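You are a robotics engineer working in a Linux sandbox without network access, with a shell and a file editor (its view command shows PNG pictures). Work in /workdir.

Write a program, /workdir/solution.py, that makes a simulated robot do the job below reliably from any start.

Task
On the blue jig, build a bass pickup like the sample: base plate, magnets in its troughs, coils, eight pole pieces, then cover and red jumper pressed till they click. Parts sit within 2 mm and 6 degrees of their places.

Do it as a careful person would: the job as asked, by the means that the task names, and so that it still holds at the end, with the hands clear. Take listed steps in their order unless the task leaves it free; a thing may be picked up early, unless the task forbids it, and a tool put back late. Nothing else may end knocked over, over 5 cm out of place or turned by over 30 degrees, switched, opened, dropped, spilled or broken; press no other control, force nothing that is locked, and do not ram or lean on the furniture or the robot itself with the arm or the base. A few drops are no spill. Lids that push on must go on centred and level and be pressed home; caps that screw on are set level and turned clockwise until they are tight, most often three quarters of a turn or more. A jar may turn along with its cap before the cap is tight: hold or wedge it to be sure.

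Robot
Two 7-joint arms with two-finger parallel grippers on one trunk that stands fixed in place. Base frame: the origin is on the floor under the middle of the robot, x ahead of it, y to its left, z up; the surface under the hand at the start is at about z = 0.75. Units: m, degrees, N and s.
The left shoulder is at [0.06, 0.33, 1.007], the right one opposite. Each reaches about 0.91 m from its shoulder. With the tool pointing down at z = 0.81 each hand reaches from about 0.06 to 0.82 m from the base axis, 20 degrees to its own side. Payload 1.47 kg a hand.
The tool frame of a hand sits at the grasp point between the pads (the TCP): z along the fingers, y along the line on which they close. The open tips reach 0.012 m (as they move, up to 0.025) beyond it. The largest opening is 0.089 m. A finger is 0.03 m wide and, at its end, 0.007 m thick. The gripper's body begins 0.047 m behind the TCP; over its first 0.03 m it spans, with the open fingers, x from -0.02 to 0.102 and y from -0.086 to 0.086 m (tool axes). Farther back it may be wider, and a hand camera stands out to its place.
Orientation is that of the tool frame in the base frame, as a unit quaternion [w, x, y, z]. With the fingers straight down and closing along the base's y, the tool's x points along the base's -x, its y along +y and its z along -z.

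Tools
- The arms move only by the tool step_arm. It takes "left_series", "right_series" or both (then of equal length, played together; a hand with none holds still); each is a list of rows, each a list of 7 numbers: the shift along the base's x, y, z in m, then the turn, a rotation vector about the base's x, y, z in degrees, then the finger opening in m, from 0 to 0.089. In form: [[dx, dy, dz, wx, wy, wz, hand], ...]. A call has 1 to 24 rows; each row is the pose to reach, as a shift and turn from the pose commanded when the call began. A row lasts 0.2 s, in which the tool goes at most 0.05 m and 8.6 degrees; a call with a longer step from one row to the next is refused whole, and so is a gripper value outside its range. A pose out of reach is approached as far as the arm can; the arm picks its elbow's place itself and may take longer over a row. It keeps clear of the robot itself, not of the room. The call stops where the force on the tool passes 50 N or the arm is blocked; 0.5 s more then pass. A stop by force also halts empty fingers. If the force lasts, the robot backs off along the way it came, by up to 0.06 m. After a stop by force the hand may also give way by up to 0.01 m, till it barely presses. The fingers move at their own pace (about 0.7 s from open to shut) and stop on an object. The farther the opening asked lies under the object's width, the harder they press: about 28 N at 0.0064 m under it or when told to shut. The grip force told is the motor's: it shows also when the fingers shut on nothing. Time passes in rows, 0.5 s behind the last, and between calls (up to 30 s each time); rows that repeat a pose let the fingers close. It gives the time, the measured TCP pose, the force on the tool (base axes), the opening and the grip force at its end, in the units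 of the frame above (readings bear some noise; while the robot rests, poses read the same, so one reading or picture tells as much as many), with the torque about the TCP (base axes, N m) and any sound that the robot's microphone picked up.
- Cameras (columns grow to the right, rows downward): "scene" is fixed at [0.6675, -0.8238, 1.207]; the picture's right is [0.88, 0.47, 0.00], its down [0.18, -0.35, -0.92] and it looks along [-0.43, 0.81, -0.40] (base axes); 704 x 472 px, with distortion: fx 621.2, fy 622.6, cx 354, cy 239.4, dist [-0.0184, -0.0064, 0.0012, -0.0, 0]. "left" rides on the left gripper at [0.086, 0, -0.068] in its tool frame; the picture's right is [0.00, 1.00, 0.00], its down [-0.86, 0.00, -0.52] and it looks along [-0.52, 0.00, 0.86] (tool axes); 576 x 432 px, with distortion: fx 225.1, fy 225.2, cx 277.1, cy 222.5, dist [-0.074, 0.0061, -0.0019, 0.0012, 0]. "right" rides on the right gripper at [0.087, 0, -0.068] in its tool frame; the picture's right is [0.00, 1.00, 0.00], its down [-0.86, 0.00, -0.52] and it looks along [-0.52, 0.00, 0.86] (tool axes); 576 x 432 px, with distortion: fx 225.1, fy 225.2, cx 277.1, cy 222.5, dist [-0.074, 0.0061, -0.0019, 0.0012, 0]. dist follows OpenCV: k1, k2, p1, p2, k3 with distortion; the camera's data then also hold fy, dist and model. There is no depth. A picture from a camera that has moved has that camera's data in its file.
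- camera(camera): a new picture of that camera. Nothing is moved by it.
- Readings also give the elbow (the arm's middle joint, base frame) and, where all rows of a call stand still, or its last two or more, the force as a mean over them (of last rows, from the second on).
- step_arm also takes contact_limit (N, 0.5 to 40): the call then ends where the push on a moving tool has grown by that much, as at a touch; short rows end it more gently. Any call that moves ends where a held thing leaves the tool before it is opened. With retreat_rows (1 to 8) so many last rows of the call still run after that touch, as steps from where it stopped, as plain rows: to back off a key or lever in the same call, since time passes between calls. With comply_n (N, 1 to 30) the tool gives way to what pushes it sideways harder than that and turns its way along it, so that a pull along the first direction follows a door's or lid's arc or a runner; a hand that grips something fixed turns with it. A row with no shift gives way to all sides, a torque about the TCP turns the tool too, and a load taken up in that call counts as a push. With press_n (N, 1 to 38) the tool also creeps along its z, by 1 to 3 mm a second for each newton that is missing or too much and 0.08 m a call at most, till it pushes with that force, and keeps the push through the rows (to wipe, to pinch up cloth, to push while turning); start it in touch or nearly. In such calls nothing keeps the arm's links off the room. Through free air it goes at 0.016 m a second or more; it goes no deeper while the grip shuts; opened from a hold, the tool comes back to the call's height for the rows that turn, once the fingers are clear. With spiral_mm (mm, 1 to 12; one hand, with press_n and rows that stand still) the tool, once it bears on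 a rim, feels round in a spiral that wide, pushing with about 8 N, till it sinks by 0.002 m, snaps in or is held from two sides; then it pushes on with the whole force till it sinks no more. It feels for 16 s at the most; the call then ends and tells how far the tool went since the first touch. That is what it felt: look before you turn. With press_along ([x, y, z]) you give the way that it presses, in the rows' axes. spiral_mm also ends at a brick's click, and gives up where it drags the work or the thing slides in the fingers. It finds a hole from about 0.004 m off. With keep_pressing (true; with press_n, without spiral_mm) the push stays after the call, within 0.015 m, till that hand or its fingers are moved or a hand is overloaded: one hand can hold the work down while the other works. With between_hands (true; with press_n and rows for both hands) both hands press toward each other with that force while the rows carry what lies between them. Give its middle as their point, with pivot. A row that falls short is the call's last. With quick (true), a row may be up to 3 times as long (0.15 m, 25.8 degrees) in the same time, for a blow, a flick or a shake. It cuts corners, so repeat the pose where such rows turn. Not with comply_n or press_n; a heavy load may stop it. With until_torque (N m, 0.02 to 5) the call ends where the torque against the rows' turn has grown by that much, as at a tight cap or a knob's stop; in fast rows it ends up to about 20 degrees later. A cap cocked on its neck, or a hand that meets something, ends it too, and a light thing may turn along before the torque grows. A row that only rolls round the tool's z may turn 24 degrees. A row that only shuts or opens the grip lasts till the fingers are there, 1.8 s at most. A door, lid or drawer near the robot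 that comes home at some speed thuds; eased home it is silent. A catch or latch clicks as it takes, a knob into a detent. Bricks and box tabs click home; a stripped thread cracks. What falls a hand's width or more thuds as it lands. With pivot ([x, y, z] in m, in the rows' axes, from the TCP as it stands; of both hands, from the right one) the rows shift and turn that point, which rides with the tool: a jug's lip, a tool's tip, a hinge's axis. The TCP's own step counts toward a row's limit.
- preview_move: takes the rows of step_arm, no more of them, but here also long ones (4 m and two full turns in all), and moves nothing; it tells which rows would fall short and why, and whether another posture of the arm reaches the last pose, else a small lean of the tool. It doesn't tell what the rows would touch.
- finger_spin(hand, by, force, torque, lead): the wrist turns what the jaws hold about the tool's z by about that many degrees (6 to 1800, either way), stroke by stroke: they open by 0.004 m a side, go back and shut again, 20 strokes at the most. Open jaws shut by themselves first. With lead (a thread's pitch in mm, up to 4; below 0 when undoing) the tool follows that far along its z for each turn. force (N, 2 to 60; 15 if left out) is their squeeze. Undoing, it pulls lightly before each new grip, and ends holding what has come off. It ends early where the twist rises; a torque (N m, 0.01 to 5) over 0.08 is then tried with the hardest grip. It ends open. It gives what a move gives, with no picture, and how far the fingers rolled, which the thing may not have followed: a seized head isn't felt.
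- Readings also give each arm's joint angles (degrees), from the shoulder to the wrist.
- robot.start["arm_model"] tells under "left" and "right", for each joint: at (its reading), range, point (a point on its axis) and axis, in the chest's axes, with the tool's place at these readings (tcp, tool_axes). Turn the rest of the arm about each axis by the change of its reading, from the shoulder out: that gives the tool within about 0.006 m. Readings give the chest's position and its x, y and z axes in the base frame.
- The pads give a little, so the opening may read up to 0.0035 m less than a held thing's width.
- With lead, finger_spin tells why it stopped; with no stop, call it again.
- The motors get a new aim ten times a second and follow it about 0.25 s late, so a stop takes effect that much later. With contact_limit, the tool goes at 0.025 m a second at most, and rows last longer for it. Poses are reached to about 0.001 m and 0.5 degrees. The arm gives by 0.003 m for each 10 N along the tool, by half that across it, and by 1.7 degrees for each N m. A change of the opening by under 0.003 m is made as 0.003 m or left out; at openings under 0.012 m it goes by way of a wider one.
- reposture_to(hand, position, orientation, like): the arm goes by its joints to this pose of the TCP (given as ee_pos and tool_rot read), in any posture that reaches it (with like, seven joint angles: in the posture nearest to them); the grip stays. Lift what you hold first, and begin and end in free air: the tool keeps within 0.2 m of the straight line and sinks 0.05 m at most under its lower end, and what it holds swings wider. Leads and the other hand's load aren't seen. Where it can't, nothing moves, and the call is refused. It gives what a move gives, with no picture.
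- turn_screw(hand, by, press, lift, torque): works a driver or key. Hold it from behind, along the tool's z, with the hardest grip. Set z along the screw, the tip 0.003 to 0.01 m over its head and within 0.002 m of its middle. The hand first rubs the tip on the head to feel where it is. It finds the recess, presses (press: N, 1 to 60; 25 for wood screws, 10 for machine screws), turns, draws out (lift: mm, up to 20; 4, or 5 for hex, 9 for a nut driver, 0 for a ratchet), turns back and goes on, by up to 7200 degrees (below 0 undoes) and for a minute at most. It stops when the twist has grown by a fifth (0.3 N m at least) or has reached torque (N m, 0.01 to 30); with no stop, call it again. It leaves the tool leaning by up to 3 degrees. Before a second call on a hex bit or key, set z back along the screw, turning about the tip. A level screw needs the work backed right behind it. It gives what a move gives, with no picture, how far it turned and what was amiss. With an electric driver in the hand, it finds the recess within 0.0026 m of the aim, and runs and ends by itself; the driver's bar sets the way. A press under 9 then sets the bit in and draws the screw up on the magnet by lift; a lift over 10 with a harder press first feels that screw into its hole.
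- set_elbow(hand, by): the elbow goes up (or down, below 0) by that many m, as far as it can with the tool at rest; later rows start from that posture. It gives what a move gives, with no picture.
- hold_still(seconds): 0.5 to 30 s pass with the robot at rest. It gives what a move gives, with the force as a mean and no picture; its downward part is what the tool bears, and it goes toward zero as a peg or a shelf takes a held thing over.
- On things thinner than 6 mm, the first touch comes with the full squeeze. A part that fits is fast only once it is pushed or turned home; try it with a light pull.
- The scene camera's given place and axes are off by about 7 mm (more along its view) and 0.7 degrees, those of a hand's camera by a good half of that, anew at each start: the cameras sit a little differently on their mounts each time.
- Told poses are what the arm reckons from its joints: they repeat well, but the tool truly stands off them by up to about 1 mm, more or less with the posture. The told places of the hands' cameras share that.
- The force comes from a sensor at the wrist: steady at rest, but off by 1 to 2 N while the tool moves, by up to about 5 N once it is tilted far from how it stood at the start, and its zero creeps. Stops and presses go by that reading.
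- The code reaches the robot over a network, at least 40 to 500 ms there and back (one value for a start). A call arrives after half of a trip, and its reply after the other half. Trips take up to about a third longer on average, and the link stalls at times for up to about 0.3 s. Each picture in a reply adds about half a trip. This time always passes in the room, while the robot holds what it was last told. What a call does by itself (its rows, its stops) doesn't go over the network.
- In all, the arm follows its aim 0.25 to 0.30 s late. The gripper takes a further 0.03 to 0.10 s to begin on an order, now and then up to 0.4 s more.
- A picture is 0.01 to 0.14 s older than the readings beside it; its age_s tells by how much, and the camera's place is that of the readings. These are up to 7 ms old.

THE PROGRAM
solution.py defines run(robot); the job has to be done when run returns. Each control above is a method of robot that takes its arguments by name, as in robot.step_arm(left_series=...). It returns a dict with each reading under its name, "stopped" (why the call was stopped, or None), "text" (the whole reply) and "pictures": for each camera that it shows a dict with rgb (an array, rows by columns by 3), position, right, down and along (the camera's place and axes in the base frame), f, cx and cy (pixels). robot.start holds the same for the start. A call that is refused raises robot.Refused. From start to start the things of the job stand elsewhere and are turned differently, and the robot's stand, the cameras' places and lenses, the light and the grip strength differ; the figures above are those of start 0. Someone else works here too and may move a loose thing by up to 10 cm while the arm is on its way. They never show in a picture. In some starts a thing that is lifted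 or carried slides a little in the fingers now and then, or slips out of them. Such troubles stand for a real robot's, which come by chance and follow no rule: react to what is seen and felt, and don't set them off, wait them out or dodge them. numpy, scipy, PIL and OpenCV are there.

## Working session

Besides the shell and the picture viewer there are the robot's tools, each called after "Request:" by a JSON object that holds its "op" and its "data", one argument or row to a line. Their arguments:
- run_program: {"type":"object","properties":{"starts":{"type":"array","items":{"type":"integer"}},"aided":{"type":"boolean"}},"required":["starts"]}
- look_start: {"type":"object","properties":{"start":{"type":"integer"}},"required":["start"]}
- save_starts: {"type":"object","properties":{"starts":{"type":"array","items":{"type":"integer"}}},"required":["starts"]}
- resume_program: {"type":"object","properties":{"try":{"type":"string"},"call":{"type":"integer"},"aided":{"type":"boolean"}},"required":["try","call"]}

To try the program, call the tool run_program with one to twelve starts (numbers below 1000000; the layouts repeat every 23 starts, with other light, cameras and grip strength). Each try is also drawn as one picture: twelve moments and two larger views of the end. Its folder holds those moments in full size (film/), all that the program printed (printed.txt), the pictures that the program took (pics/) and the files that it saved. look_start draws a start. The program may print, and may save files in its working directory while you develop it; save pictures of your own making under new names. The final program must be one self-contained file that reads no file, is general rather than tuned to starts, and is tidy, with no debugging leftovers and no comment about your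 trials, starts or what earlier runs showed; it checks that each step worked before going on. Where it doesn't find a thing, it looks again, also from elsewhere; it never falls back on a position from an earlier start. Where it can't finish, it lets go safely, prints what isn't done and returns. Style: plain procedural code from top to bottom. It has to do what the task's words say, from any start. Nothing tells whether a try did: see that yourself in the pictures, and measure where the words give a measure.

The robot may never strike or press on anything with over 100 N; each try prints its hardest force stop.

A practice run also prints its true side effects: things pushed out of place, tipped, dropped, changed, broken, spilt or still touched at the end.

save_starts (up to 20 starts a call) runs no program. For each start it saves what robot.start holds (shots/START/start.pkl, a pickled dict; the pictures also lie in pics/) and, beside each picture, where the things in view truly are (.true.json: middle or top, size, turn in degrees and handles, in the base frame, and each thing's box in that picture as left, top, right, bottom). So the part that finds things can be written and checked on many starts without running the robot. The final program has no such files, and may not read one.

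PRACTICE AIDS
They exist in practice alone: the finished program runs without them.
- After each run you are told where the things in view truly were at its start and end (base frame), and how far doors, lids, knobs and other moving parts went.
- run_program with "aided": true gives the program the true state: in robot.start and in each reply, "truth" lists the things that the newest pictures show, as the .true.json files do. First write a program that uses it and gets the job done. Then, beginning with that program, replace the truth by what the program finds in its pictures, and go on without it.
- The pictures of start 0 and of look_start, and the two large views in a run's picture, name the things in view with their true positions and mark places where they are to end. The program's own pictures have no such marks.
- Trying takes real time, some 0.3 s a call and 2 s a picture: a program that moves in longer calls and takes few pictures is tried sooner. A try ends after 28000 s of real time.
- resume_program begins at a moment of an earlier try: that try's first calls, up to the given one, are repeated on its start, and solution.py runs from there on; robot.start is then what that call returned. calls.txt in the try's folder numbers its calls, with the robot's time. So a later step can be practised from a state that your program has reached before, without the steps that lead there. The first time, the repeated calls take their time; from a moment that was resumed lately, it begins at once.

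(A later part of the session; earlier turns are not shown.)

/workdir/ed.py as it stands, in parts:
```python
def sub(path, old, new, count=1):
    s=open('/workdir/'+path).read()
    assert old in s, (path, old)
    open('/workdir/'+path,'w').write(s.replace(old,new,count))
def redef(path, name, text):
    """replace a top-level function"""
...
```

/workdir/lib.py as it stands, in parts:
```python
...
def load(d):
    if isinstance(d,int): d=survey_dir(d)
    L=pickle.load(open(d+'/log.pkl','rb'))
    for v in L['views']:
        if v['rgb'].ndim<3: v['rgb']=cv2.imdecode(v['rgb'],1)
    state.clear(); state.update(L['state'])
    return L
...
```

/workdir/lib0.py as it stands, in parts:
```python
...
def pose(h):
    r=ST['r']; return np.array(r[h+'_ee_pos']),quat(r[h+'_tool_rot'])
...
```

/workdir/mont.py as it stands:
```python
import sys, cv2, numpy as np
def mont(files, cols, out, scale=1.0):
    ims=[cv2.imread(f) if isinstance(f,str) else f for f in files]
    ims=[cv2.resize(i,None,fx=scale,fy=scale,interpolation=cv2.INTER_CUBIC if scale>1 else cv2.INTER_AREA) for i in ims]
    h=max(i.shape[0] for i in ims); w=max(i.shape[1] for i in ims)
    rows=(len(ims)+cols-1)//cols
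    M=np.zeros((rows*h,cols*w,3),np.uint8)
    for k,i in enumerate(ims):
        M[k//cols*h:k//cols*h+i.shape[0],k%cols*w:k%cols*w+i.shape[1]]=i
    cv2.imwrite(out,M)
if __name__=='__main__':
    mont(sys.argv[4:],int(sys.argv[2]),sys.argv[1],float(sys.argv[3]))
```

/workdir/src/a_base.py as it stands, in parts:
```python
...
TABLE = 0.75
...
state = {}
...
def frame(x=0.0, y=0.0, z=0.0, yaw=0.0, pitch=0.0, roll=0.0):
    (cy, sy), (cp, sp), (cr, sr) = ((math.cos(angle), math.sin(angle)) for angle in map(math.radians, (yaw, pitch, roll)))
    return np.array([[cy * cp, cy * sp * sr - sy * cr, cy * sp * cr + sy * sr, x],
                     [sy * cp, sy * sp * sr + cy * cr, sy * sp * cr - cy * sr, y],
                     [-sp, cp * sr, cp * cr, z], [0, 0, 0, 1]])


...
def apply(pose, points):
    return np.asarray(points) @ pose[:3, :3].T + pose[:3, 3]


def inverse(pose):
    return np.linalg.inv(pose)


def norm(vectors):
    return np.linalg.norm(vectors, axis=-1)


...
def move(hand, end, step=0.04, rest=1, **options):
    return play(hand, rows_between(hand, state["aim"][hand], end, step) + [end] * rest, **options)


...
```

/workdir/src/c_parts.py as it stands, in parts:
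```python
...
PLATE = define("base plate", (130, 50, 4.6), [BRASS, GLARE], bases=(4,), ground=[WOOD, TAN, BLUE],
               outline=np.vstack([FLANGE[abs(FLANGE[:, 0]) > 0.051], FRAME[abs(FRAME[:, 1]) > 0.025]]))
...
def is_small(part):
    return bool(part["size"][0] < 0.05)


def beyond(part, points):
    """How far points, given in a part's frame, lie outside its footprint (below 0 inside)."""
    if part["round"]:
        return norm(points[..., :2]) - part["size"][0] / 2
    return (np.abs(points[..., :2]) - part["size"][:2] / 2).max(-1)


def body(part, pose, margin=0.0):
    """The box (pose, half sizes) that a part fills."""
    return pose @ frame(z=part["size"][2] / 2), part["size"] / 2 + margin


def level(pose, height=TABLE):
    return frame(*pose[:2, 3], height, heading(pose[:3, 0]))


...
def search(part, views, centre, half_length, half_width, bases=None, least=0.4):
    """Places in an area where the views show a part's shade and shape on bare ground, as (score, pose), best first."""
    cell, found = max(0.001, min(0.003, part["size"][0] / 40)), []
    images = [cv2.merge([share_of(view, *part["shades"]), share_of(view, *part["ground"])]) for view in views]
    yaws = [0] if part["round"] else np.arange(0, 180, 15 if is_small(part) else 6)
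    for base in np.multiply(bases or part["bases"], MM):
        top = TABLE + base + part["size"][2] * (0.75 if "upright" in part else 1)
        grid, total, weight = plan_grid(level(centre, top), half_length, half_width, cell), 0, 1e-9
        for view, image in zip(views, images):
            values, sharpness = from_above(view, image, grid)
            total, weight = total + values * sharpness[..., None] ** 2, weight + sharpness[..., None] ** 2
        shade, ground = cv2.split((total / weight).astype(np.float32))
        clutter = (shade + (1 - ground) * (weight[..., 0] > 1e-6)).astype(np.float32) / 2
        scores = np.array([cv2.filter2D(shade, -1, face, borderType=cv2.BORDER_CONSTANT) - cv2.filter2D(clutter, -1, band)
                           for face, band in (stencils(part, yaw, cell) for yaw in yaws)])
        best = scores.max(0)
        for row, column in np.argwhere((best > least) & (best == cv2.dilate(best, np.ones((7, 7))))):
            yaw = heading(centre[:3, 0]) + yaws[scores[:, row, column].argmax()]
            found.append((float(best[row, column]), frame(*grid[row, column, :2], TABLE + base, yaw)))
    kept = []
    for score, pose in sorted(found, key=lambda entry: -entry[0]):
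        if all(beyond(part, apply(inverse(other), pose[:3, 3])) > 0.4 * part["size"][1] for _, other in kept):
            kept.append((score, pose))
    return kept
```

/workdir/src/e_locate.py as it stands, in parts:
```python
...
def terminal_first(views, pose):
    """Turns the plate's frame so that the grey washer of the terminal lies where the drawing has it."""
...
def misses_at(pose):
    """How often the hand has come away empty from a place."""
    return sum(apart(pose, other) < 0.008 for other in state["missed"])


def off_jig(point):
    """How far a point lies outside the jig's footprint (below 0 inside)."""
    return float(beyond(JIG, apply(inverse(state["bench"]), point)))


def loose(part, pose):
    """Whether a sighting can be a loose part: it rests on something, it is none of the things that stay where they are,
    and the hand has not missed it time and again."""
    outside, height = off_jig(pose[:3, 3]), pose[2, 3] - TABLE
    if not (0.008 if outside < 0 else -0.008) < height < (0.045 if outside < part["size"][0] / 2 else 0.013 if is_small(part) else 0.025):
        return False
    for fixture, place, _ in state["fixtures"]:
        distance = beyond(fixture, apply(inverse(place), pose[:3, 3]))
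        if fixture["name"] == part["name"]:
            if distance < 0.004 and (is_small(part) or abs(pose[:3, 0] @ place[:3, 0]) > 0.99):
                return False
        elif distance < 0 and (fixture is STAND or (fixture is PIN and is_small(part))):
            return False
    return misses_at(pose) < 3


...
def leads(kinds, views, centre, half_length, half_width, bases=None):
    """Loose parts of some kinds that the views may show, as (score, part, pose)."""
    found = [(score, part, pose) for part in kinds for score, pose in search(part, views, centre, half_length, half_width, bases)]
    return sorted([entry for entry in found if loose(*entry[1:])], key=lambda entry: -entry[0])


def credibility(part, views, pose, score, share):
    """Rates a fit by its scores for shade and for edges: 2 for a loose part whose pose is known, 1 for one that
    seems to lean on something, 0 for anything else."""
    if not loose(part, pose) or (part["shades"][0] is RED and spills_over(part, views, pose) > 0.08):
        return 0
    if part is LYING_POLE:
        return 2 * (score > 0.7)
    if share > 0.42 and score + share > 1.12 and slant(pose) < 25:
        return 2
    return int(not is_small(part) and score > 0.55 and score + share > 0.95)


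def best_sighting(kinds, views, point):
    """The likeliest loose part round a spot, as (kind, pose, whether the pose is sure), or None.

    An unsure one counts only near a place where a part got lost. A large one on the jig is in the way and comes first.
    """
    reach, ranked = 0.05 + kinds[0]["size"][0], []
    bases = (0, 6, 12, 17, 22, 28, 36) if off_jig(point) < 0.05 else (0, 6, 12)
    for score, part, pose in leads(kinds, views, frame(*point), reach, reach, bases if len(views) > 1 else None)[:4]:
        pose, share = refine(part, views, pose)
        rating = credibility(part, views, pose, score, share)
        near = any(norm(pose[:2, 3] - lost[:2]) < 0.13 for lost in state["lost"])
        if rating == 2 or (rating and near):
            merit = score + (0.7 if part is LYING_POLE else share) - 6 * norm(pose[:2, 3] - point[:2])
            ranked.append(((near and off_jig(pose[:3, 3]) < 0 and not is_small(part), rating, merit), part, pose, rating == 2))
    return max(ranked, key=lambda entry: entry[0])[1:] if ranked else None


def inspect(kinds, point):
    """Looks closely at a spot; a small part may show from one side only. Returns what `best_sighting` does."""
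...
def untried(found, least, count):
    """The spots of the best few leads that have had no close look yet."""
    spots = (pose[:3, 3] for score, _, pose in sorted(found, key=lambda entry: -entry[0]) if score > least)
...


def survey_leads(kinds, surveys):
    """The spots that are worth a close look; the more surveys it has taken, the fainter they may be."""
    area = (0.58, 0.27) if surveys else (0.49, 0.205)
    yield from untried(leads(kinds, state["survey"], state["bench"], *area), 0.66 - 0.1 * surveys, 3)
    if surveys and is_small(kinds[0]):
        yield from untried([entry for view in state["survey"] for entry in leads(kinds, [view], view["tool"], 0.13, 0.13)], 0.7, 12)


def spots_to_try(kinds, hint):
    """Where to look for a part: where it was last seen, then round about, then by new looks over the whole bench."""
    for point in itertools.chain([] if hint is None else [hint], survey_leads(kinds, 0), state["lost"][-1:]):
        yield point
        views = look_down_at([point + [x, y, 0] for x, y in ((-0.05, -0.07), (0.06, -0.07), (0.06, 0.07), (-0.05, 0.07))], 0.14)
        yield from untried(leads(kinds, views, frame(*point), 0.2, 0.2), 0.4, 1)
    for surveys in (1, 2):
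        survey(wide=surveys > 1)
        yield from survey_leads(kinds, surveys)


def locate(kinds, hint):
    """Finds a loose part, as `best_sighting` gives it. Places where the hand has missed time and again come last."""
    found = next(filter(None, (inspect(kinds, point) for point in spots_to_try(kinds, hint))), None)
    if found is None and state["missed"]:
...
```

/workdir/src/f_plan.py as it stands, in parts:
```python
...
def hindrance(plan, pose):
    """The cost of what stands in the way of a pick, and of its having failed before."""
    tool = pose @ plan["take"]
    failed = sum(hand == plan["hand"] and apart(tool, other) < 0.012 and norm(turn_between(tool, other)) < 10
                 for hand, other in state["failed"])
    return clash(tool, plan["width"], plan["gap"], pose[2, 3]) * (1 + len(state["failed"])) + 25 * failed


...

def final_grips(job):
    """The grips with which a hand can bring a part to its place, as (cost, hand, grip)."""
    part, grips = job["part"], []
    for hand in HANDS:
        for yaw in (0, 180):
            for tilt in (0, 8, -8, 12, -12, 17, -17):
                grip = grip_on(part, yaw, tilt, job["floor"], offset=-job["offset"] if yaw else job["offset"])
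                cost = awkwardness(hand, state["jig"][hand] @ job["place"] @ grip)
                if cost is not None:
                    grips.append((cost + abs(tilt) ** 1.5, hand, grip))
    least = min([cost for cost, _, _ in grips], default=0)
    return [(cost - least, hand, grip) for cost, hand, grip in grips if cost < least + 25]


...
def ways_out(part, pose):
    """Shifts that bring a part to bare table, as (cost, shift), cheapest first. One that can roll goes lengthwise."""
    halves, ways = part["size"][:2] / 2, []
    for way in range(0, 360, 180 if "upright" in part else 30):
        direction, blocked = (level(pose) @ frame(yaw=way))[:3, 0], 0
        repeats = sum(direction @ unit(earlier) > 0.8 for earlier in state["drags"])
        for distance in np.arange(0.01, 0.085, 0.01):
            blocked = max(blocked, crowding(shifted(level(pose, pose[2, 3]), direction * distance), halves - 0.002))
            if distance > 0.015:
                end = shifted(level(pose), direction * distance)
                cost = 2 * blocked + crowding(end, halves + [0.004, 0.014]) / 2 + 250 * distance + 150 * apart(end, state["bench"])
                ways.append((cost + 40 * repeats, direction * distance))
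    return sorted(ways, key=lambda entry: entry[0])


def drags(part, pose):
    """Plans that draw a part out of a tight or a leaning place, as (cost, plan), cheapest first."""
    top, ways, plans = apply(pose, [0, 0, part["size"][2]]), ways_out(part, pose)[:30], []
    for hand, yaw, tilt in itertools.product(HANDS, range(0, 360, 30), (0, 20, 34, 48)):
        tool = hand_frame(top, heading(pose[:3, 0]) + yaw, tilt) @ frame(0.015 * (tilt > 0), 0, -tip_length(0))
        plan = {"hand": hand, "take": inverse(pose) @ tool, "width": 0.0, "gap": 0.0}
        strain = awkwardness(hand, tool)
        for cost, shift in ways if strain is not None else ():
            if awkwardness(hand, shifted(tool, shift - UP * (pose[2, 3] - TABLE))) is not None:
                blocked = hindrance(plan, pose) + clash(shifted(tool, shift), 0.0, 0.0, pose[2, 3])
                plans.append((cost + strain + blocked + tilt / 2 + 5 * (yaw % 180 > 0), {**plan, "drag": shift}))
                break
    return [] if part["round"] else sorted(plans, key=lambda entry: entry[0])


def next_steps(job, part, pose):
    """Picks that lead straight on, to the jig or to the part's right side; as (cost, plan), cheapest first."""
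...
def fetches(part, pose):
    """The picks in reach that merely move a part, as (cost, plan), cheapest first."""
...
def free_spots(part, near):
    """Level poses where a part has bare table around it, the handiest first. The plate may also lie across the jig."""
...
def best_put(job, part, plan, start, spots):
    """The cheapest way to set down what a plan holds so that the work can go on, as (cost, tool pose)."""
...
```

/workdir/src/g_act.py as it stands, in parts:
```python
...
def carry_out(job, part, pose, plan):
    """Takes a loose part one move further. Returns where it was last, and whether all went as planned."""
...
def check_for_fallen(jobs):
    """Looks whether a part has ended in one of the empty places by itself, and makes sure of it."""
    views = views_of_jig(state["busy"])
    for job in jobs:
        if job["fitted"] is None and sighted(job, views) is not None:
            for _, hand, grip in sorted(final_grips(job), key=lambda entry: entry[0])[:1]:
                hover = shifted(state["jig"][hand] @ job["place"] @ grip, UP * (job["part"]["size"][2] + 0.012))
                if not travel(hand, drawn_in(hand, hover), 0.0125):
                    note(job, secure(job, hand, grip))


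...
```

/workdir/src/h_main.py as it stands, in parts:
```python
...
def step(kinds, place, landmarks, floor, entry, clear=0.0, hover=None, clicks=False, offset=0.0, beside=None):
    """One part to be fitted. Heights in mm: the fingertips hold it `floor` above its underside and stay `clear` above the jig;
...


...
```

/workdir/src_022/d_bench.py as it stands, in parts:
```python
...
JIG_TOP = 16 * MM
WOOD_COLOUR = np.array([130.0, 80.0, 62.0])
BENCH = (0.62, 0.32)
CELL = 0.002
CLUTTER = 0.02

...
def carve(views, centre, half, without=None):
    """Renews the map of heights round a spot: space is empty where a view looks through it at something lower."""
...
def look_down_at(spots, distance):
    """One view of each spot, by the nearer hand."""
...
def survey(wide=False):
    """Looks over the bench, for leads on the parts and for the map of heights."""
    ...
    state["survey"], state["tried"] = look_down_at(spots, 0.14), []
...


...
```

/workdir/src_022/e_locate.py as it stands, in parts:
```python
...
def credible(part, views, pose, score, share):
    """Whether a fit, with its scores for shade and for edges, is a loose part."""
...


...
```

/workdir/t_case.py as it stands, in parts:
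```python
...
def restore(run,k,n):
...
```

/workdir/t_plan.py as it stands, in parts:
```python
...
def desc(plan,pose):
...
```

```bash
cd /workdir && cat dev.py build.sh tr.sh; cat t_dbg.py t_case.py
```

```text
import pickle, time, traceback, sys, os
RESUME = None
LOG = {"views": [], "truth": [], "fits": [], "snaps": []}
TRACE = []; CALLS = [0]; SEEN = set()
_run = run
class _Counting:
    def __init__(self, robot): self._robot = robot; self.start = robot.start; self.Refused = robot.Refused
    def __getattr__(self, name):
        inner = getattr(self._robot, name)
        def call(*a, **k):
            CALLS[0] += 1
            return inner(*a, **k)
        return call
def _p(pose, ref=None):
    if pose is None: return "None"
    if ref is not None: pose = inverse(ref) @ pose
    return "[%.1f %.1f %.1f|%.1f %.1f %.1f]" % (*(pose[:3, 3] * 1000), *turn_between(np.eye(4), pose))
def _say(*a): TRACE.append(" ".join(map(str, ("%4.0f v%d" % (state["reading"]["time"], len(LOG["views"]) - 1), *a))))
def take_view(hand):
    reply = state["robot"].camera(camera=hand)
    view = make_view(hand, reply["pictures"][hand], measured(hand), finger_gap(hand))
    view["n"] = len(LOG["views"]); view["time"] = state["reading"]["time"]; view["tag"] = traceback.extract_stack()[-2].name
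    LOG["views"].append(view); LOG["truth"].append(reply.get("truth"))
    return view
def _wrap(name, after):
    inner = globals()[name]
    def outer(*a, **k):
        r = inner(*a, **k)
        after(r, *a, **k)
        return r
    globals()[name] = outer
def _fit(r, outline, views, pose, *a, **k):
    who = traceback.extract_stack()[-3].name
    LOG["fits"].append((who, [v.get("n") for v in views], outline.astype(np.float32), pose, r[0], r[1]))
    if who not in ("refine", "find_jig", "<genexpr>"): _say("  fit", who, len(outline), _p(r[0], pose), "%.2f" % r[1])
def _play(r, hand, poses, **k):
    R = state["reading"]; J = R[hand + "_joint angles"]
    extra = [l for l in R["text"].splitlines() if any(w in l.lower() for w in ("heard", "spiral", "felt", "short", "press")) and not l.startswith("stopped")]
    why = str(r)
    if "as much as was asked" in why: why = "touch"
    if (r and why != "touch") or extra or k.get("press_n", 0) > 24: _say("  PLAY", hand, k or "", why[:90], "at", np.round(measured(hand)[:3, 3] * 1000, 1), "F", np.round(R[hand + "_force"], 1), " / ".join(extra)[:260])
    key = (str(r)[-30:], tuple(k), bool(extra))
    if key not in SEEN: SEEN.add(key); LOG.setdefault("texts", []).append((list(R), R["text"]))
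    LOG.setdefault("joints", []).append((R["time"], hand, J, R[hand + "_ee_pos"]))
def _choose(r, job, part, pose, sure):
    if r is None: return _say("PLAN none")
    if "drag" in r: return _say("PLAN", r["hand"], "drag", "tilt %.0f" % np.degrees(np.arcsin((pose @ r["take"])[2, 0])), np.round(r["drag"] * 1000), "clash", clash(pose @ r["take"], 0, 0, pose[2, 3]))
    _say("PLAN", r["hand"], "direct" if r["put"] is None else "tip" if r.get("tips") else "fetch", "tilt %.0f" % np.degrees(np.arcsin(r["grip"][2, 0])),
         "skew %.0f" % (wrap(2 * (heading(r["take"][:3, 1]) - heading(r["grip"][:3, 1]))) / 2), "pin" * bool(r["width"] < 0.005), "clash", clash(pose @ r["take"], r["width"], r["gap"], pose[2, 3]),
         "" if r["put"] is None else np.round(apply(inverse(state["bench"]), r["put"][:3, 3]) * 1000))
def _name(part): return [k for k, v in PARTS_BY_NAME.items() if v is part][0]
def _plain(): return {k: v for k, v in state.items() if k not in ("robot", "reading", "heard", "survey", "job")}
PARTS_BY_NAME = {k: v for k, v in globals().items() if isinstance(v, dict) and "shades" in v}
def _snap():
    s = _plain(); s["fixtures"] = [([k for k, v in PARTS_BY_NAME.items() if v is p][0], a, b) for p, a, b in s["fixtures"]]
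    LOG["snaps"].append({"call": CALLS[0], "state": pickle.dumps(s), "survey": [v["n"] for v in state["survey"]], "done": [[job["fitted"] for job in jobs] for jobs in STAGES], "reading": {k: v for k, v in state["reading"].items() if k != "pictures"}})
    _say("SNAP", len(LOG["snaps"]) - 1, "call", CALLS[0])
_wrap("fit", _fit); _wrap("play", _play); _wrap("choose", _choose)
_wrap("refine", lambda r, part, views, pose: _say("  refine", part["name"], _p(r[0]), "%.2f" % r[1]))
_wrap("inspect", lambda r, kinds, point, *a: _say("inspect", kinds[0]["name"], np.round(point * 1000), "None" if r is None else _name(r[0]) + " " + _p(r[1]) + " vague" * (not r[2])))
_wrap("survey", lambda r, **k: _say("SURVEY", k))
_wrap("pick", lambda r, plan, part, pose: _say("pick", r is not None, _p(r, plan["grip"]), "gap %.1f" % (finger_gap(plan["hand"]) * 1000), "F", np.round(state["reading"][plan["hand"] + "_force"], 1)))
_wrap("lower", lambda r, hand, height, **k: _say("  lower left %.2f" % (r * 1000), "touch" if state["reading"]["stopped"] else "", "z %.2f" % (measured(hand)[2, 3] * 1000), "F", np.round(state["reading"][hand + "_force"], 1)))
_wrap("settle", lambda r, hand, goal: _say("  settle", _p(measured(hand), goal)) if norm(measured(hand)[:2, 3] - goal[:2, 3]) > 0.0003 else None)
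_wrap("wiggle", lambda r, hand, goal, reach: _say("  wiggle", reach, "z %.2f" % (measured(hand)[2, 3] * 1000), _p(measured(hand), goal)))
_wrap("line_up", lambda r, job, hand, grip: _say("  goal z %.2f" % (r[2, 3] * 1000), _p(r, state["jig"][hand] @ job["place"] @ grip)))
_wrap("untwist", lambda r, hand: _say("UNTWIST", hand, [int(j) for j in [q for q in LOG["joints"] if q[1] == hand][-1][2]], [int(j) for j in state["reading"][hand + "_joint angles"]]))
_wrap("seat", lambda r, *a: _say("seat", r))
_wrap("feel_top", lambda r, hand, part, *a: _say("  FEEL", part["name"], traceback.extract_stack()[-3].name, "%.2f" % (r * 1000)))
_wrap("secure", lambda r, job, hand, grip: _say("PLACED", job["part"]["name"], _p(r, job["place"])))
_wrap("sighted", lambda r, job, views: _say("  sighted", job["part"]["name"], traceback.extract_stack()[-3].name, np.round(job["place"][:2, 3] * 1000), r is not None))
_wrap("drag", lambda r, plan, pose: _say("DRAGGED to", np.round(measured(plan["hand"])[:3, 3] * 1000)))
DROPS = 0.6
_carry, _true_play = carry, play
_RNG = [None]; _DROPPED = [0]
def carry(hand, end, below):
    if _RNG[0] is None: _RNG[0] = np.random.default_rng(int(abs(state["bench"][0, 3]) * 1e6) + int(DROPS * 1000))
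    name = state["job"]["part"]["name"]
    if _DROPPED[0] or _RNG[0].random() >= DROPS * (0.35 if name == "pole piece" else 1): return _carry(hand, end, below)
    _DROPPED[0] += 1
    def dropping(hand, poses, **k):
        globals()["play"] = _true_play
        n = int(_RNG[0].integers(2, len(poses)))
        if _true_play(hand, poses[:max(n - 3, 1)]): return "stopped"
        start, rest = state["aim"][hand], poses[max(n - 3, 1):n + 2]
        rows = [[*(p[:3, 3] - start[:3, 3]).tolist(), *turn_between(start, p).tolist(), 0.0 if i < 2 else min(max(finger_gap(hand) + 0.006, 0.013), OPEN)] for i, p in enumerate(rest + rest[-1:] * 3)]
        state["reading"] = state["robot"].step_arm(**{hand + "_series": rows}); state["aim"][hand] = measured(hand)
        _say("  OWN DROP row", n, "of", len(poses), "at", np.round(measured(hand)[:3, 3] * 1000, 1))
        set_fingers(hand, 0.0)
        return "dropped"
    globals()["play"] = dropping
    return _carry(hand, end, below)
_fit_one, _fit_all, _prepare = fit_one, fit_all, prepare
SKIP = []; STAGES = []
def fit_one(job, jobs):
    state["job"] = job; _DROPPED[0] = 0
    r = _fit_one(job, jobs)
    del state["job"]
    if r: _snap()
    return r
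def fit_all(name, jobs):
    STAGES.append(jobs)
    if SKIP:
        for job, place in zip(jobs, SKIP.pop(0)): note(job, place)
        if SKIP: state["left"].remove(name); return True
    return _fit_all(name, jobs)
def prepare():
    if RESUME is None:
        r = _prepare()
        if r: _snap()
        return r
    return True
def _resume(robot):
    old = pickle.load(open("/workdir/runs/%s/log.pkl" % RESUME[0], "rb")); snap = old["snaps"][RESUME[1]]
    state.update(pickle.loads(snap["state"])); state.update(robot=robot, reading=snap["reading"], heard="", left=["base plate", "magnets", "coils", "pole pieces", "cover", "red jumper"])
    state["fixtures"] = [(PARTS_BY_NAME[p], a, b) for p, a, b in state["fixtures"]][:4]
    state["survey"] = []
    for n in snap["survey"]:
        v = old["views"][n]; v["rgb"] = cv2.imdecode(v["rgb"], 1); v["n"] = len(LOG["views"])
        LOG["views"].append(v); LOG["truth"].append(old["truth"][n]); state["survey"].append(v)
    SKIP.extend(snap["done"]); CALLS[0] = snap["call"]
def run(robot):
    t0 = time.time(); c0 = time.process_time()
    if RESUME: globals()["begin"] = _resume
    try:
        _run(_Counting(robot))
    except Exception:
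        print(traceback.format_exc())
    try:
        LOG["end"] = robot.camera(camera="scene").get("truth")
    except Exception: pass
    LOG["state"] = _plain()
    for v in LOG["views"]: v["rgb"] = cv2.imencode(".png", v["rgb"])[1]
    pickle.dump(LOG, open("log.pkl", "wb"))
    with open("trace.txt", "w") as f: f.write("\n".join(TRACE) + "\n")
    print("real", round(time.time() - t0), "cpu", round(time.process_time() - c0), "views", len(LOG["views"]))
#!/bin/sh
# build.sh [dev [RUN SNAP]]
cd /workdir; cat src/*.py > solution.py; [ "$1" = dev ] && cat dev.py >> solution.py
if [ -n "$2" ]; then sed -i "s/^RESUME = None/RESUME = ('$2', $3)/" solution.py; grep "SNAP $3 " runs/$2/trace.txt; fi
python3 -m py_compile solution.py
#!/bin/sh
# tr.sh RUN [from to] : the main lines of a trace
awk -v a="${2:-0}" -v b="${3:-99999}" '$1>=a && $1<=b' /workdir/runs/$1/trace.txt | grep -E "${4:-PLAN|PLAY|PLACED|seat|pick |SURVEY|inspect|posture}" | grep -v "fit pick" | cut -c1-${5:-150}
from t_case import *
L,point=restore('023','49',29); state['lost']=[]; state['drags']=[]
job=step([PLATE], frame(z=JIG_TOP), None, floor=0, entry=8); job['grips']=final_grips(job)
views=L['views'][28:30]
part,pose,sure=best_sighting([PLATE],views,point)
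carve(views, pose[:3, 3], 0.1, without=body(part, pose @ frame(z=0.002), 0.002))
pose=terminal_first(views,pose)
print([(round(c),h,round(np.degrees(np.arcsin(g[2,0])))) for c,h,g in job['grips']])
spots=free_spots(PLATE,pose[:3,3]); print(len(spots))
B=inverse(state['bench'])
print(sorted({(int(round((B@s)[0,3]*50)*20),int(round((B@s)[1,3]*50)*20),int((B@s)[2,3]*1000)) for s in spots}))
F=fetches(part,pose); tried=[]
for c,p in F:
    if any(h==p['hand'] and np.allclose(g[:3,:3],p['grip'][:3,:3]) for h,g in tried): continue
    tried.append((p['hand'],p['grip']))
    a=b=d=0
    for s in spots:
        put=s@p['grip']
        if awkwardness(p['hand'],put) is None: continue
        a+=1
        if clash(put,p['width'],p['gap'],s[2,3])>2: continue
        b+=1; d+=bool(next_steps(job,part,s))
    print('%.0f'%c,p['hand'],'tilt %.0f'%np.degrees(np.arcsin(p['grip'][2,0])),p['width'],a,b,d)
    if len(tried)>10: break
H=np.clip(state['heights']/0.02*255,0,255).astype(np.uint8)[::-1]
cv2.imwrite('v/a.png',cv2.resize(H,None,fx=2,fy=2,interpolation=cv2.INTER_NEAREST))
"""t_case.py RUN start:view:kind ... : leads and fits of one inspect"""
from lib import *
import lib, re
KINDS={'base':[PLATE],'magnet':[MAGNET,SIDE_MAGNET,SHADED_MAGNET],'coil':[COIL,SIDE_COIL],'pole':[POLE,LYING_POLE],'cover':[COVER],'red':[JUMPER,LYING_JUMPER]}
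BY={k:v for k,v in vars(lib).items() if isinstance(v,dict) and 'shades' in v}
def nameof(p): return [k for k,v in BY.items() if v is p][0]
def restore(run,k,n):
    d='runs/%s_start%s'%(run,k); L=load(d); snap=0; point=None
    for l in open(d+'/trace.txt'):
        w=l.split()
        if int(w[1][1:])>n: break
        if w[2]=='SNAP' and int(w[1][1:])<n: snap=int(w[3])
        if w[2]=='inspect': point=np.array(re.search(r'\[(.*?)\]',l).group(1).split(),float)/1000
    S=pickle.loads(L['snaps'][snap]['state']); state.update(S); state['fixtures']=[(BY[p],a,b) for p,a,b in S['fixtures']]; state['missed']=[]; state['failed']=[]; state['tried']=[]
    return L,point
if __name__=='__main__':
  for a in sys.argv[2:]:
    k,n,name=a.split(':'); n=int(n); L,point=restore(sys.argv[1],k,n); views=L['views'][n-1:n+1]; kinds=KINDS[name]
    reach=0.05+kinds[0]['size'][0]
    bases=(0,6,12,17,22,28,36) if beyond(JIG,apply(inverse(state['bench']),point))<0.05 else (0,6,12)
    print(a,np.round(point*1000))
    for score,part,pose in leads(kinds,views,frame(*point),reach,reach,bases)[:3]:
        p,sh=refine(part,views,pose)
        print('   %.2f'%score,nameof(part),np.round(pose[:3,3]*1000),'->',np.round(p[:3,3]*1000),'yaw %.0f slant %.0f share %.2f'%(heading(p[:3,0]),slant(p),sh),credible(part,views,p,score,sh))
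```

```bash
cd /workdir && cat ed.py && ./tr.sh 023_start35 0 99999 "PLAN|inspect|pick |OWN|lower left|DRAGGED" 140 | tail -42 | head -30; ls runs | tail -14
```

```text
def sub(path, old, new, count=1):
    s=open('/workdir/'+path).read()
    assert old in s, (path, old)
    open('/workdir/'+path,'w').write(s.replace(old,new,count))
def redef(path, name, text):
    """replace a top-level function"""
    import re
    s=open('/workdir/'+path).read()
    m=re.search(r'^def %s\(.*?(?=^\S|\Z)'%name, s, re.S|re.M) 
    m=re.search(r'^def %s\(.*?\n(?=\n\n|\Z)'%name, s, re.S|re.M)
    assert m, name
    open('/workdir/'+path,'w').write(s[:m.start()]+text.strip('\n')+'\n'+s[m.end():] if text.strip() else s[:m.start()]+s[m.end()+2:])
1133 v145 inspect pole piece [616. -49. 750.] LYING_POLE [615.9 -48.7 749.9|0.0 0.0 34.8]
1133 v145 PLAN left drag tilt -0 [-16. -11.   0.] clash 1.0
1154 v145 DRAGGED to [599. -60. 807.]
1174 v149 inspect pole piece [599. -60. 750.] None
1204 v155 inspect pole piece [565.  51. 750.] POLE [565.4 52.3 750.1|-0.0 0.0 0.0]
1204 v155 PLAN left direct tilt 0 skew 0  clash 0.0 
1212 v156   lower left -0.19  z 783.30 F [-0.1 -0.4  0.4]
1216 v156 pick True [0.2 0.0 -0.0|0.0 0.0 -0.0] gap 9.2 F [-0.2 -0.4  0.2]
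1225 v157   lower left 10.23 touch z 819.20 F [-0.4 -0.2  1.5]
1250 v160 inspect pole piece [ 350. -115.  750.] POLE [348.6 -115.1 750.0|-0.0 0.0 -0.0]
1250 v160 PLAN left direct tilt 0 skew 0  clash 0.0 
1272 v161   lower left 0.05  z 783.40 F [-0.2 -0.4  0.4]
1275 v161 pick True [0.3 0.0 -0.2|-0.0 0.5 0.0] gap 9.5 F [-0.4 -0.4  0.3]
1292 v162   lower left 1.91  z 811.00 F [-1.4  0.   3.4]
1306 v165 inspect pole piece [433.  13. 750.] POLE [433.3 14.9 750.0|-0.0 0.0 -0.0]
1306 v165 PLAN left direct tilt 0 skew -60  clash 33.0 
1315 v166   lower left -0.86  z 782.50 F [-0.2 -0.3  0.6]
1318 v166 pick True [-0.2 0.0 0.7|0.0 0.1 -0.0] gap 9.5 F [-0.2 -0.1  0.5]
1330 v167   lower left 1.80  z 810.80 F [-0.6 -2.7  3.6]
1343 v170 inspect pole piece [549.  82. 750.] POLE [549.6 82.2 750.0|-0.0 0.0 -0.0]
1343 v170 PLAN left direct tilt 0 skew 0  clash 0.0 
1352 v171   lower left -0.40  z 783.00 F [-0.2 -0.2  0.6]
1355 v171 pick True [-0.3 0.0 0.1|-0.0 -0.1 -0.0] gap 9.2 F [-0.1 -0.3  0.6]
1366 v172   lower left 1.80  z 810.80 F [-1.4 -0.1  3.8]
1386 v175 inspect pole piece [599. -60. 750.] LYING_POLE [612.3 -51.7 749.8|-0.0 0.0 34.1]
1386 v175 PLAN right tip tilt 55 skew 0  clash 16.0 [112.   4.  30.]
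1397 v176   lower left 3.77 touch z 781.40 F [0.9 0.7 1.5]
1397 v176 pick False None gap 18.5 F [0.9 0.7 1.5]
1412 v180 inspect pole piece [612. -52. 750.] LYING_POLE [612.1 -52.0 749.5|0.0 0.0 34.8]
1412 v180 PLAN left tip tilt 55 skew 0  clash 8.0 [108. -16.  30.]
022_start44
022_start45
023_start23
023_start26
023_start28
023_start29
023_start34
023_start35
023_start36
023_start37
023_start39
023_start44
023_start45
023_start49
```

```bash
cd /workdir && cat t_plan.py lib.py sv2.py | head -90
```

```text
from t_map import *
import lib
def jobs():
    return {k:{'offset':0.0,**v} for k,v in _jobs().items()}
def _jobs():
    return {'base plate':dict(part=PLATE,place=frame(z=0.015),floor=0.0),'magnet bar':dict(part=MAGNET,place=frame(0,0.011,0.0165),floor=0.002),
    'wound coil':dict(part=COIL,place=frame(0,0.0115,0.0215),floor=0.0095),'pole piece':dict(part=POLE,place=frame(-0.0285,0.0115,0.0215),floor=0.010),
    'pickup cover':dict(part=COVER,place=frame(z=0.0185),floor=0.006),'red jumper':dict(part=JUMPER,place=frame(0.057,0.013,0.0175),floor=0.007,offset=0.008)}
def desc(plan,pose):
    if plan is None: return 'NONE!!'
    if 'drag' in plan: return plan['hand'][0].upper()+'drag%d'%(norm(plan['drag'])*1000)
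    g=plan['grip']; t=np.degrees(np.arcsin(g[2,0])); sk=wrap(2*(heading(plan['take'][:3,1])-heading(g[:3,1])))/2
    c=clash(pose@plan['take'],plan['width'],plan['gap'],pose[2,3])
    return plan['hand'][0].upper()+('' if plan['put'] is None else 'r' if plan.get('tips') else 'f')+('%d'%round(t) if abs(t)>1 else '')+('s%d'%round(sk) if abs(sk)>1 and plan['width']>0.013 else '')+('P' if plan['width']<0.005 else '')+('c%d'%c if c>3 else '')
if __name__=="__main__":
  pass
for k in ([] if __name__!="__main__" else map(int,sys.argv[1:]) if len(sys.argv)>1 else range(23)):
    L=setup(k); out=[]; t0=time.time(); state['busy']='left'
    T=all_truth(L); S=[t for t in T if t['name']=='mounted sample'][0]
    state['fixtures']=[(JIG,state['bench'],JIG_TOP)]; state['failed']=[]; state['missed']=[]; state['drags']=[]
    for name,job in jobs().items():
        if os.environ.get('ONLY') and name not in os.environ['ONLY']: continue
        if name=='magnet bar': state['fixtures']=[(PLATE,state['bench'],0.04)]
        job['grips']=final_grips(job); o=[]
        if not job['grips']: out.append('NOGRIP'); continue
        for t in [t for t in T if t['name']==name]:
            part=job['part']
            if t['tilt']>45: part=LYING_POLE if part is POLE else LYING_JUMPER
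            pose=frame(*t['centre'][:2],t['foot_top_z'][0],t['yaw'])
            if part is PLATE and t['tilt']>2:
                pose,sh=refine(PLATE,near_views(L['views'][14:],t['centre'],2),frame(*t['centre'][:2],TABLE+0.006,t['yaw']))
            carve(near_views(L['views'],t['centre'],3),pose[:3,3],0.1,without=body(part,pose,0.003))
            s=''
            for it in range(4):
                plan=choose(job,part,pose,True); s+=('>' if it else '')+desc(plan,pose)
                if plan is None or plan.get('put') is None: break
                pose=plan['put']@inverse(plan['grip']); pose=level(pose, TABLE+JIG_TOP if pose[2,3]>TABLE+0.012 else TABLE)
                if plan.get('tips'): part=job['part']
            o.append(s)
        out.append(' '.join(o))
    print(k,' | '.join(out),'%.0fs'%(time.time()-t0),flush=True)
"""dev helpers: exec the src parts into this module's globals"""
import glob, pickle, json, os, sys, time
PARTS = sorted(glob.glob('/workdir/src/*.py'))
for _p in PARTS:
    exec(compile(open(_p).read(), _p, 'exec'), globals())
from mont import mont
def survey_dir(k):
    for r in ('009','010','011'):
        d=f'/workdir/runs/{r}_start{k}'
        if os.path.exists(d+'/log.pkl'): return d
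def load(d):
    if isinstance(d,int): d=survey_dir(d)
    L=pickle.load(open(d+'/log.pkl','rb'))
    for v in L['views']:
        if v['rgb'].ndim<3: v['rgb']=cv2.imdecode(v['rgb'],1)
    state.clear(); state.update(L['state'])
    return L
def truths(L, last=True):
    """merge: list of dicts"""
    out=[]
    for T in (L['truth'][::-1] if last else L['truth']):
        for t in T or []:
            pass
    return out
def save(name,img):
    cv2.imwrite('/workdir/v/'+name+'.png', np.clip(img,0,255).astype(np.uint8)[...,::-1] if img.ndim==3 else np.clip(img,0,255).astype(np.uint8))
def all_truth(L):
    """things over all pictures of a log, latest position wins for unique names"""
    out=[]
    for T in L['truth']:
        for t in T or []:
            same=[o for o in out if o['name']==t['name'] and np.linalg.norm(np.subtract(o['centre'],t['centre']))<0.004]
            if not same: out.append(t)
    return out
def jig_grid(jig, a0,a1,b0,b1,cell,z):
    a,b=np.meshgrid(np.arange(a0,a1,cell),np.arange(b1,b0,-cell))
    return apply(jig,np.stack([a,b,np.full_like(a,z)],-1))
def mosaic(views, grid):
    best=np.full(grid.shape[:2],1e9); img=np.zeros(grid.shape,np.float32)
    for v in views:
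        im,seen=from_above(v,grid)
        eye=camera_pose(v)[:3,3]
        d=norm(grid-eye); cost=d*d/(eye[2]-grid[...,2])
        ok=seen&(cost<best)
        img[ok]=im[ok]; best[ok]=cost[ok]
    return img,best
def crop(v, point, half=24, scale=4, draw=None):
    px=project(v,np.array([point]))[0]
    M=np.array([[scale,0,scale*(half-px[0])],[0,scale,scale*(half-px[1])]],float)
```

```bash
cd /workdir && cat sv2.py; python3 sv2.py 023 35:179:pole 35:180:pole 2>&1 | tail -3; ./tr.sh 023_start37 0 99999 "PLAN.*(tip|drag)|LYING" 120 | head -8
```

```text
"""sv2.py RUN start:view:name[:scale] ... : crops round the true thing nearest to the view's axis"""
from lib import *
ims=[]
for a in sys.argv[2:]:
    k,n,name,*sc=a.split(':'); L=load('runs/%s_start%s'%(sys.argv[1],k)); n=int(n); v=L['views'][n]
    T=[t for t in L['truth'][n] if name in t['name']]
    T=sorted(T,key=lambda t: -abs(t['tilt'])/90*0.3+norm(np.subtract(t['centre'],apply(v['tool'],[0,0,0.085]))))
    t=T[0] if T else {'centre':apply(v['tool'],[0,0,0.085])}
    print(k,n,{q:t[q] for q in t if q in('centre','yaw','tilt','foot_top_z')})
    im=shot(L,n,float(sc[0]) if sc else 1.6,np.array(t['centre']),(400,330),fits=False); cv2.putText(im,k,(4,32),0,0.5,(255,255,0),1); ims.append(im)
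while len(ims)%4: ims.append(ims[0]*0)
cv2.imwrite('v/a.png',np.vstack([np.hstack(ims[i:i+4]) for i in range(0,len(ims),4)]))
35 179 {'centre': [0.613, -0.05, 0.755], 'yaw': -55.0, 'tilt': 90, 'foot_top_z': [0.748, 0.761]}
35 180 {'centre': [0.613, -0.05, 0.755], 'yaw': -55.0, 'tilt': 90, 'foot_top_z': [0.748, 0.761]}
 280 v46 PLAN left tip tilt 0 skew 0  clash 0.0 [-33. -96.  25.]
 307 v49 PLAN left tip tilt 0 skew 0  clash 0.0 [-33. -96.  25.]
 334 v52 PLAN left tip tilt 0 skew 0  clash 0.0 [-33. -96.  25.]
 953 v132 inspect pole piece [587.   4. 750.] LYING_POLE [577.9 7.0 750.1|0.0 0.0 112.3]
 975 v137 inspect pole piece [578.   7. 750.] LYING_POLE [577.7 6.8 750.2|0.0 0.0 112.5]
 975 v137 PLAN right drag tilt 48 [  8. -18.   0.] clash 0.0
1372 v189 inspect pole piece [533.  -7. 750.] LYING_POLE [493.0 -9.5 750.0|0.0 -0.0 122.0]
1372 v189 PLAN right tip tilt 55 skew 0  clash 48.0 [  75. -100.   30.]
```

View /workdir/v/a.png

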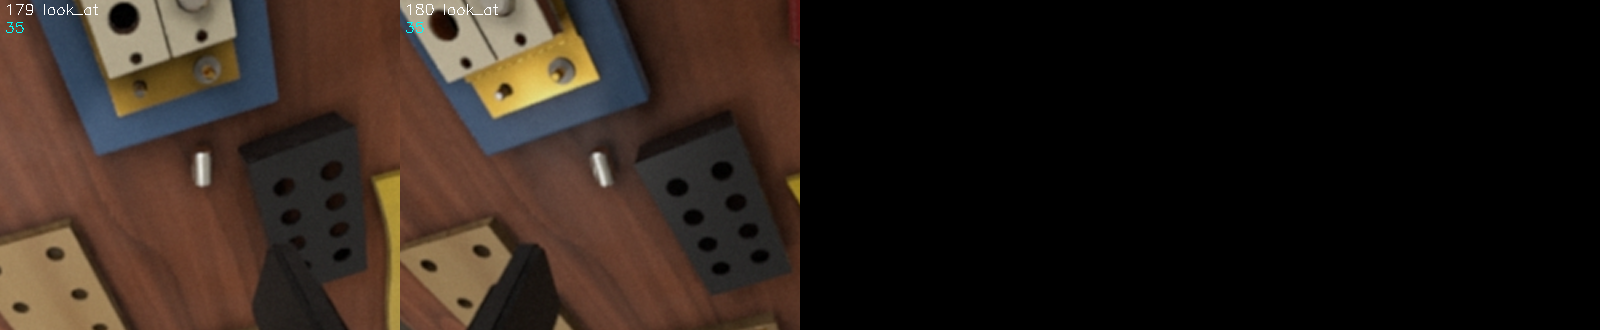

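```bash
cd /workdir && cp -r src src_023 && cat > /tmp/e1.py <<'EOF'
import sys; sys.path.insert(0,'/workdir')
from ed import *
# planner: second pass with all grips, stronger dislike of clashes, no drags of small parts
sub('src/f_plan.py','''* (1 + len(state["failed"])) + 25 * failed''','''* (1 + 4 * len(state["failed"])) + 25 * failed''')
sub('src/f_plan.py','''def final_grips(job):
    """The grips with which a hand can bring a part to its place, as (cost, hand, grip)."""''','''def final_grips(job, latitude=25):
    """The grips with which a hand can bring a part to its place, as (cost, hand, grip), cheapest first."""''')
sub('src/f_plan.py','''    least = min([cost for cost, _, _ in grips], default=0)
    return [(cost - least, hand, grip) for cost, hand, grip in grips if cost < least + 25]''','''    grips.sort(key=lambda entry: entry[0])
    return [(cost - grips[0][0], hand, grip) for cost, hand, grip in grips if cost < grips[0][0] + latitude]''')
sub('src/f_plan.py',''' cheapest first. One that can roll goes lengthwise."""''',''' cheapest first."""''')
sub('src/f_plan.py','''range(0, 360, 180 if "upright" in part else 30)''','''range(0, 360, 30)''')
sub('src/f_plan.py','''    return [] if part["round"] else sorted(plans, key=lambda entry: entry[0])''','''    return [] if is_small(part) else sorted(plans, key=lambda entry: entry[0])''')
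redef('src/f_plan.py','choose','''
def moves(job, part, pose):
    """The best few plans that take a part in the fingers, as (cost, plan), cheapest first."""
    onward = next_steps(job, part, pose)
    if part["righting"]:
        choices, picks = [], [(cost, {**plan, "tips": True}) for cost, plan in onward[:2]]
    elif onward and onward[0][0] < 35:
        return onward[:1]
    else:
        choices, picks = onward[:1], []
    spots, tried = free_spots(job["part"], pose[:3, 3]), []
    for cost, plan in sorted(picks + [(cost + 30, plan) for cost, plan in fetches(part, pose)], key=lambda entry: entry[0]):
        if len(tried) > 8 or any(total < cost for total, _ in choices):
            break
        if "tips" in plan or not any(hand == plan["hand"] and np.allclose(grip[:3, :3], plan["grip"][:3, :3]) for hand, grip in tried):
            tried += [(plan["hand"], plan["grip"])] * ("tips" not in plan)
            found = best_put(job, part, plan, pose @ plan["take"], spots)
            if found is not None:
                choices.append((cost + found[0] / 2, {**plan, "put": found[1]}))
    return sorted(choices, key=lambda entry: entry[0])


def choose(job, part, pose, sure):
    """The best plan for a loose part, or None. Slanting grips on the jig are allowed only where nothing else will do."""
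    if (not sure or misses_at(pose) > 1) and (plans := drags(part, pose)):
        return plans[0][1]
    for latitude in (25, np.inf):
        job["grips"] = final_grips(job, latitude)
        if choices := moves(job, part, pose):
            break
    if not choices or (misses_at(pose) and hindrance(choices[0][1], pose) > 60):
        choices += [(cost + 70, plan) for cost, plan in drags(part, pose)[:1]]
    return min(choices, key=lambda entry: entry[0])[1] if choices else None


def next_move(job, hint):
    """Finds a loose part for a job and plans its next move. Returns its kind, its pose and the plan, or None."""
    for point in spots_to_try(job["kinds"], hint):
        found = inspect(job["kinds"], point)
        if found and (plan := choose(job, *found)):
            return found[0], found[1], plan
    return None
''')
redef('src/e_locate.py','locate','')
redef('src/e_locate.py','spots_to_try','''
def spots_to_try(kinds, hint):
    """Where to look for a part: where it was last seen, then round about, then by new looks over the whole bench,
    and last where the hand has missed it time and again."""
    for point in itertools.chain([] if hint is None else [hint], survey_leads(kinds, 0), state["lost"][-1:]):
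        yield point
        views = look_down_at([point + [x, y, 0] for x, y in ((-0.05, -0.07), (0.06, -0.07), (0.06, 0.07), (-0.05, 0.07))], 0.14)
        yield from untried(leads(kinds, views, frame(*point), 0.2, 0.2), 0.4, 1)
    for surveys in (1, 2):
        survey(wide=surveys > 1)
        yield from survey_leads(kinds, surveys)
    shunned, state["missed"] = state["missed"][-1:], []
    yield from (pose[:3, 3] for pose in shunned)
''')
sub('src/e_locate.py','''def loose(part, pose):''','''def lost_near(pose, distance):
    return any(norm(pose[:2, 3] - lost[:2]) < distance for lost in state["lost"])


def loose(part, pose):''')
sub('src/e_locate.py','''        near = any(norm(pose[:2, 3] - lost[:2]) < 0.13 for lost in state["lost"])
''','''        near = lost_near(pose, 0.13)
''')
sub('src/e_locate.py','''        return 2 * (score > 0.7)''','''        among_parts = np.all(np.abs(apply(inverse(state["bench"]), pose[:3, 3])[:2]) < WORK_AREA)
        return 2 * (score > 0.7 and (among_parts or lost_near(pose, 0.25)))''')
sub('src/e_locate.py','''if surveys else (0.49, 0.205)''','''if surveys else WORK_AREA''')
sub('src/d_bench.py','''BENCH = (0.62, 0.32)
''','''BENCH = (0.62, 0.32)
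WORK_AREA = (0.49, 0.205)
''')
sub('src/g_act.py','''sorted(final_grips(job), key=lambda entry: entry[0])[:1]''','''final_grips(job)[:1]''')
redef('src/g_act.py','fit_one','''
def fit_one(job, jobs):
    """Finds a part, moves it until a hand can take it well, and puts it in its place. Returns whether that worked."""
    state.update(heard="", failed=[], missed=[], drags=[])
    hint = None
    for _ in range(14):
        found = final_grips(job) and next_move(job, hint)
        if not found:
            break
        hint, planned = carry_out(job, *found)
        if not planned:
            state["lost"].append(hint)
            if off_jig(hint) < 0.08:
                check_for_fallen(jobs)
        if job["fitted"] is not None:
            return True
    return False
''')
# a loose part next to a fitted one of its kind
sub('src/c_parts.py','''        scores = np.array(''','''        for twin, place, _ in state["fixtures"]:
            if twin is part and not is_small(part):
                clutter[beyond(twin, apply(inverse(place), grid)) < 0.003] = 0
        scores = np.array(''')
EOF
python3 /tmp/e1.py && tail -5 src/e_locate.py | cat -A | tail -4 | cut -c1-100; sed -i 's/^DROPS = 0.6/DROPS = 0.0/' dev.py; ./build.sh dev && ./tr.sh 023_start45 0 99999 "PLAN|inspect coil|OWN|sighted" 130 | tail -22 | head -12
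```

```text
    shunned, state["missed"] = state["missed"][-1:], []$
    yield from (pose[:3, 3] for pose in shunned)$
$
$
 410 v62 PLAN left direct tilt 0 skew 0  clash 0.0 
 465 v66   sighted magnet secure [  0. -11.] True
 469 v68   sighted magnet fit_all [ 0. 12.] True
 469 v68   sighted magnet fit_all [  0. -11.] True
 474 v70 inspect coil [880. 165. 750.] COIL [879.0 166.1 750.6|0.0 -0.0 33.4]
 474 v70 PLAN left fetch tilt 48 skew -12  clash 0.0 [-110.  -56.   29.]
 490 v71   OWN DROP row 2 of 22 at [849.  155.3 829.2]
 499 v73 inspect coil [857. 158. 750.] COIL [867.4 160.4 750.0|0.0 0.0 4.6]
 499 v73 PLAN left fetch tilt 34 skew 0  clash 0.0 [-111.  -53.   31.]
 528 v76 inspect coil [695. 107. 750.] COIL [696.2 106.4 750.5|-0.0 0.0 149.8]
 528 v76 PLAN left direct tilt 0 skew 0  clash 0.0 
 572 v80   fit sighted 174 [-0.0 0.0 0.8|-1.0 -0.0 0.4] 0.96
```

```bash
cd /workdir && python3 - <<'EOF'
import re
s=open('src/e_locate.py').read().rstrip('\n')+'\n'; open('src/e_locate.py','w').write(s)
s=open('t_case.py').read().replace("credible(part","credibility(part").replace("state['tried']=[]","state['tried']=[]; state['lost']=[]; state['drags']=[]"); open('t_case.py','w').write(s)
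EOF
./tr.sh 023_start45 570 900 "PLAN|inspect coil|OWN|sighted|SNAP" 130 | head -12
cat > t_dbg.py <<'EOF'
from t_case import *
from t_plan import desc
L,point=restore('023','49',29)
job=step([PLATE], frame(z=JIG_TOP), None, floor=0, entry=8)
views=L['views'][28:30]
part,pose,sure=best_sighting([PLATE],views,point)
carve(views, pose[:3, 3], 0.1, without=body(part, pose @ frame(z=0.002), 0.002))
pose=terminal_first(views,pose)
for it in range(3):
    plan=choose(job,part,pose,True); print(desc(plan,pose),[(round(c),h) for c,h,g in job['grips']])
    if plan is None or plan.get('put') is None: break
    pose=plan['put']@inverse(plan['grip']); pose=level(pose, TABLE+JIG_TOP if pose[2,3]>TABLE+0.012 else TABLE)
EOF
python3 t_dbg.py
```

```text
 572 v80   fit sighted 174 [-0.0 0.0 0.8|-1.0 -0.0 0.4] 0.96
 572 v80   sighted coil secure [ 0. 12.] True
 572 v80 SNAP 4 call 316
 578 v82 inspect coil [792. 221. 750.] COIL [793.2 221.0 750.4|-0.0 0.0 140.4]
 578 v82 PLAN left direct tilt 8 skew 0  clash 0.0 
 604 v83   OWN DROP row 26 of 28 at [640.4  -0.9 825.1]
 612 v85   fit sighted 174 [0.7 -2.3 0.1|0.2 0.8 1.4] 0.29
 612 v85   sighted coil check_for_fallen [  0. -11.] False
 616 v87 inspect coil [642.   1. 750.] None
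 636 v93 inspect coil [748. -83. 750.] None
 649 v95 inspect coil [642.   1. 750.] None
 784 v139 inspect coil [747. -84. 750.] None
Lf27c26 [(0, 'right'), (23, 'right'), (23, 'right'), (28, 'left'), (28, 'left'), (42, 'right'), (42, 'right'), (46, 'left'), (46, 'left'), (70, 'right'), (73, 'left'), (73, 'left'), (74, 'right')]
L8 [(0, 'right'), (23, 'right'), (23, 'right'), (28, 'left'), (28, 'left'), (42, 'right'), (42, 'right'), (46, 'left'), (46, 'left'), (70, 'right'), (73, 'left'), (73, 'left'), (74, 'right')]
```

```bash
cd /workdir && python3 t_case.py 023 45:87:coil 45:95:coil && python3 sv2.py 023 45:86:coil 45:87:coil && python3 - <<'EOF'
import pickle
L=pickle.load(open('/workdir/runs/023_start45/log.pkl','rb'))
print([ (t['centre'],t['yaw'],t['tilt'],t['foot_top_z']) for t in L['truth'][87] if 'coil' in t['name']])
EOF
```

```text
45:87:coil [642.   1. 750.]
45:95:coil [642.   1. 750.]
45 86 {'centre': [0.641, 0.002, 0.782], 'yaw': -134.0, 'tilt': 26, 'foot_top_z': [0.77, 0.794]}
45 87 {'centre': [0.641, 0.002, 0.782], 'yaw': -134.0, 'tilt': 26, 'foot_top_z': [0.77, 0.794]}
[([0.659, -0.016, 0.779], 45.0, 0, [0.773, 0.786]), ([0.641, 0.002, 0.782], -134.0, 26, [0.77, 0.794])]
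```

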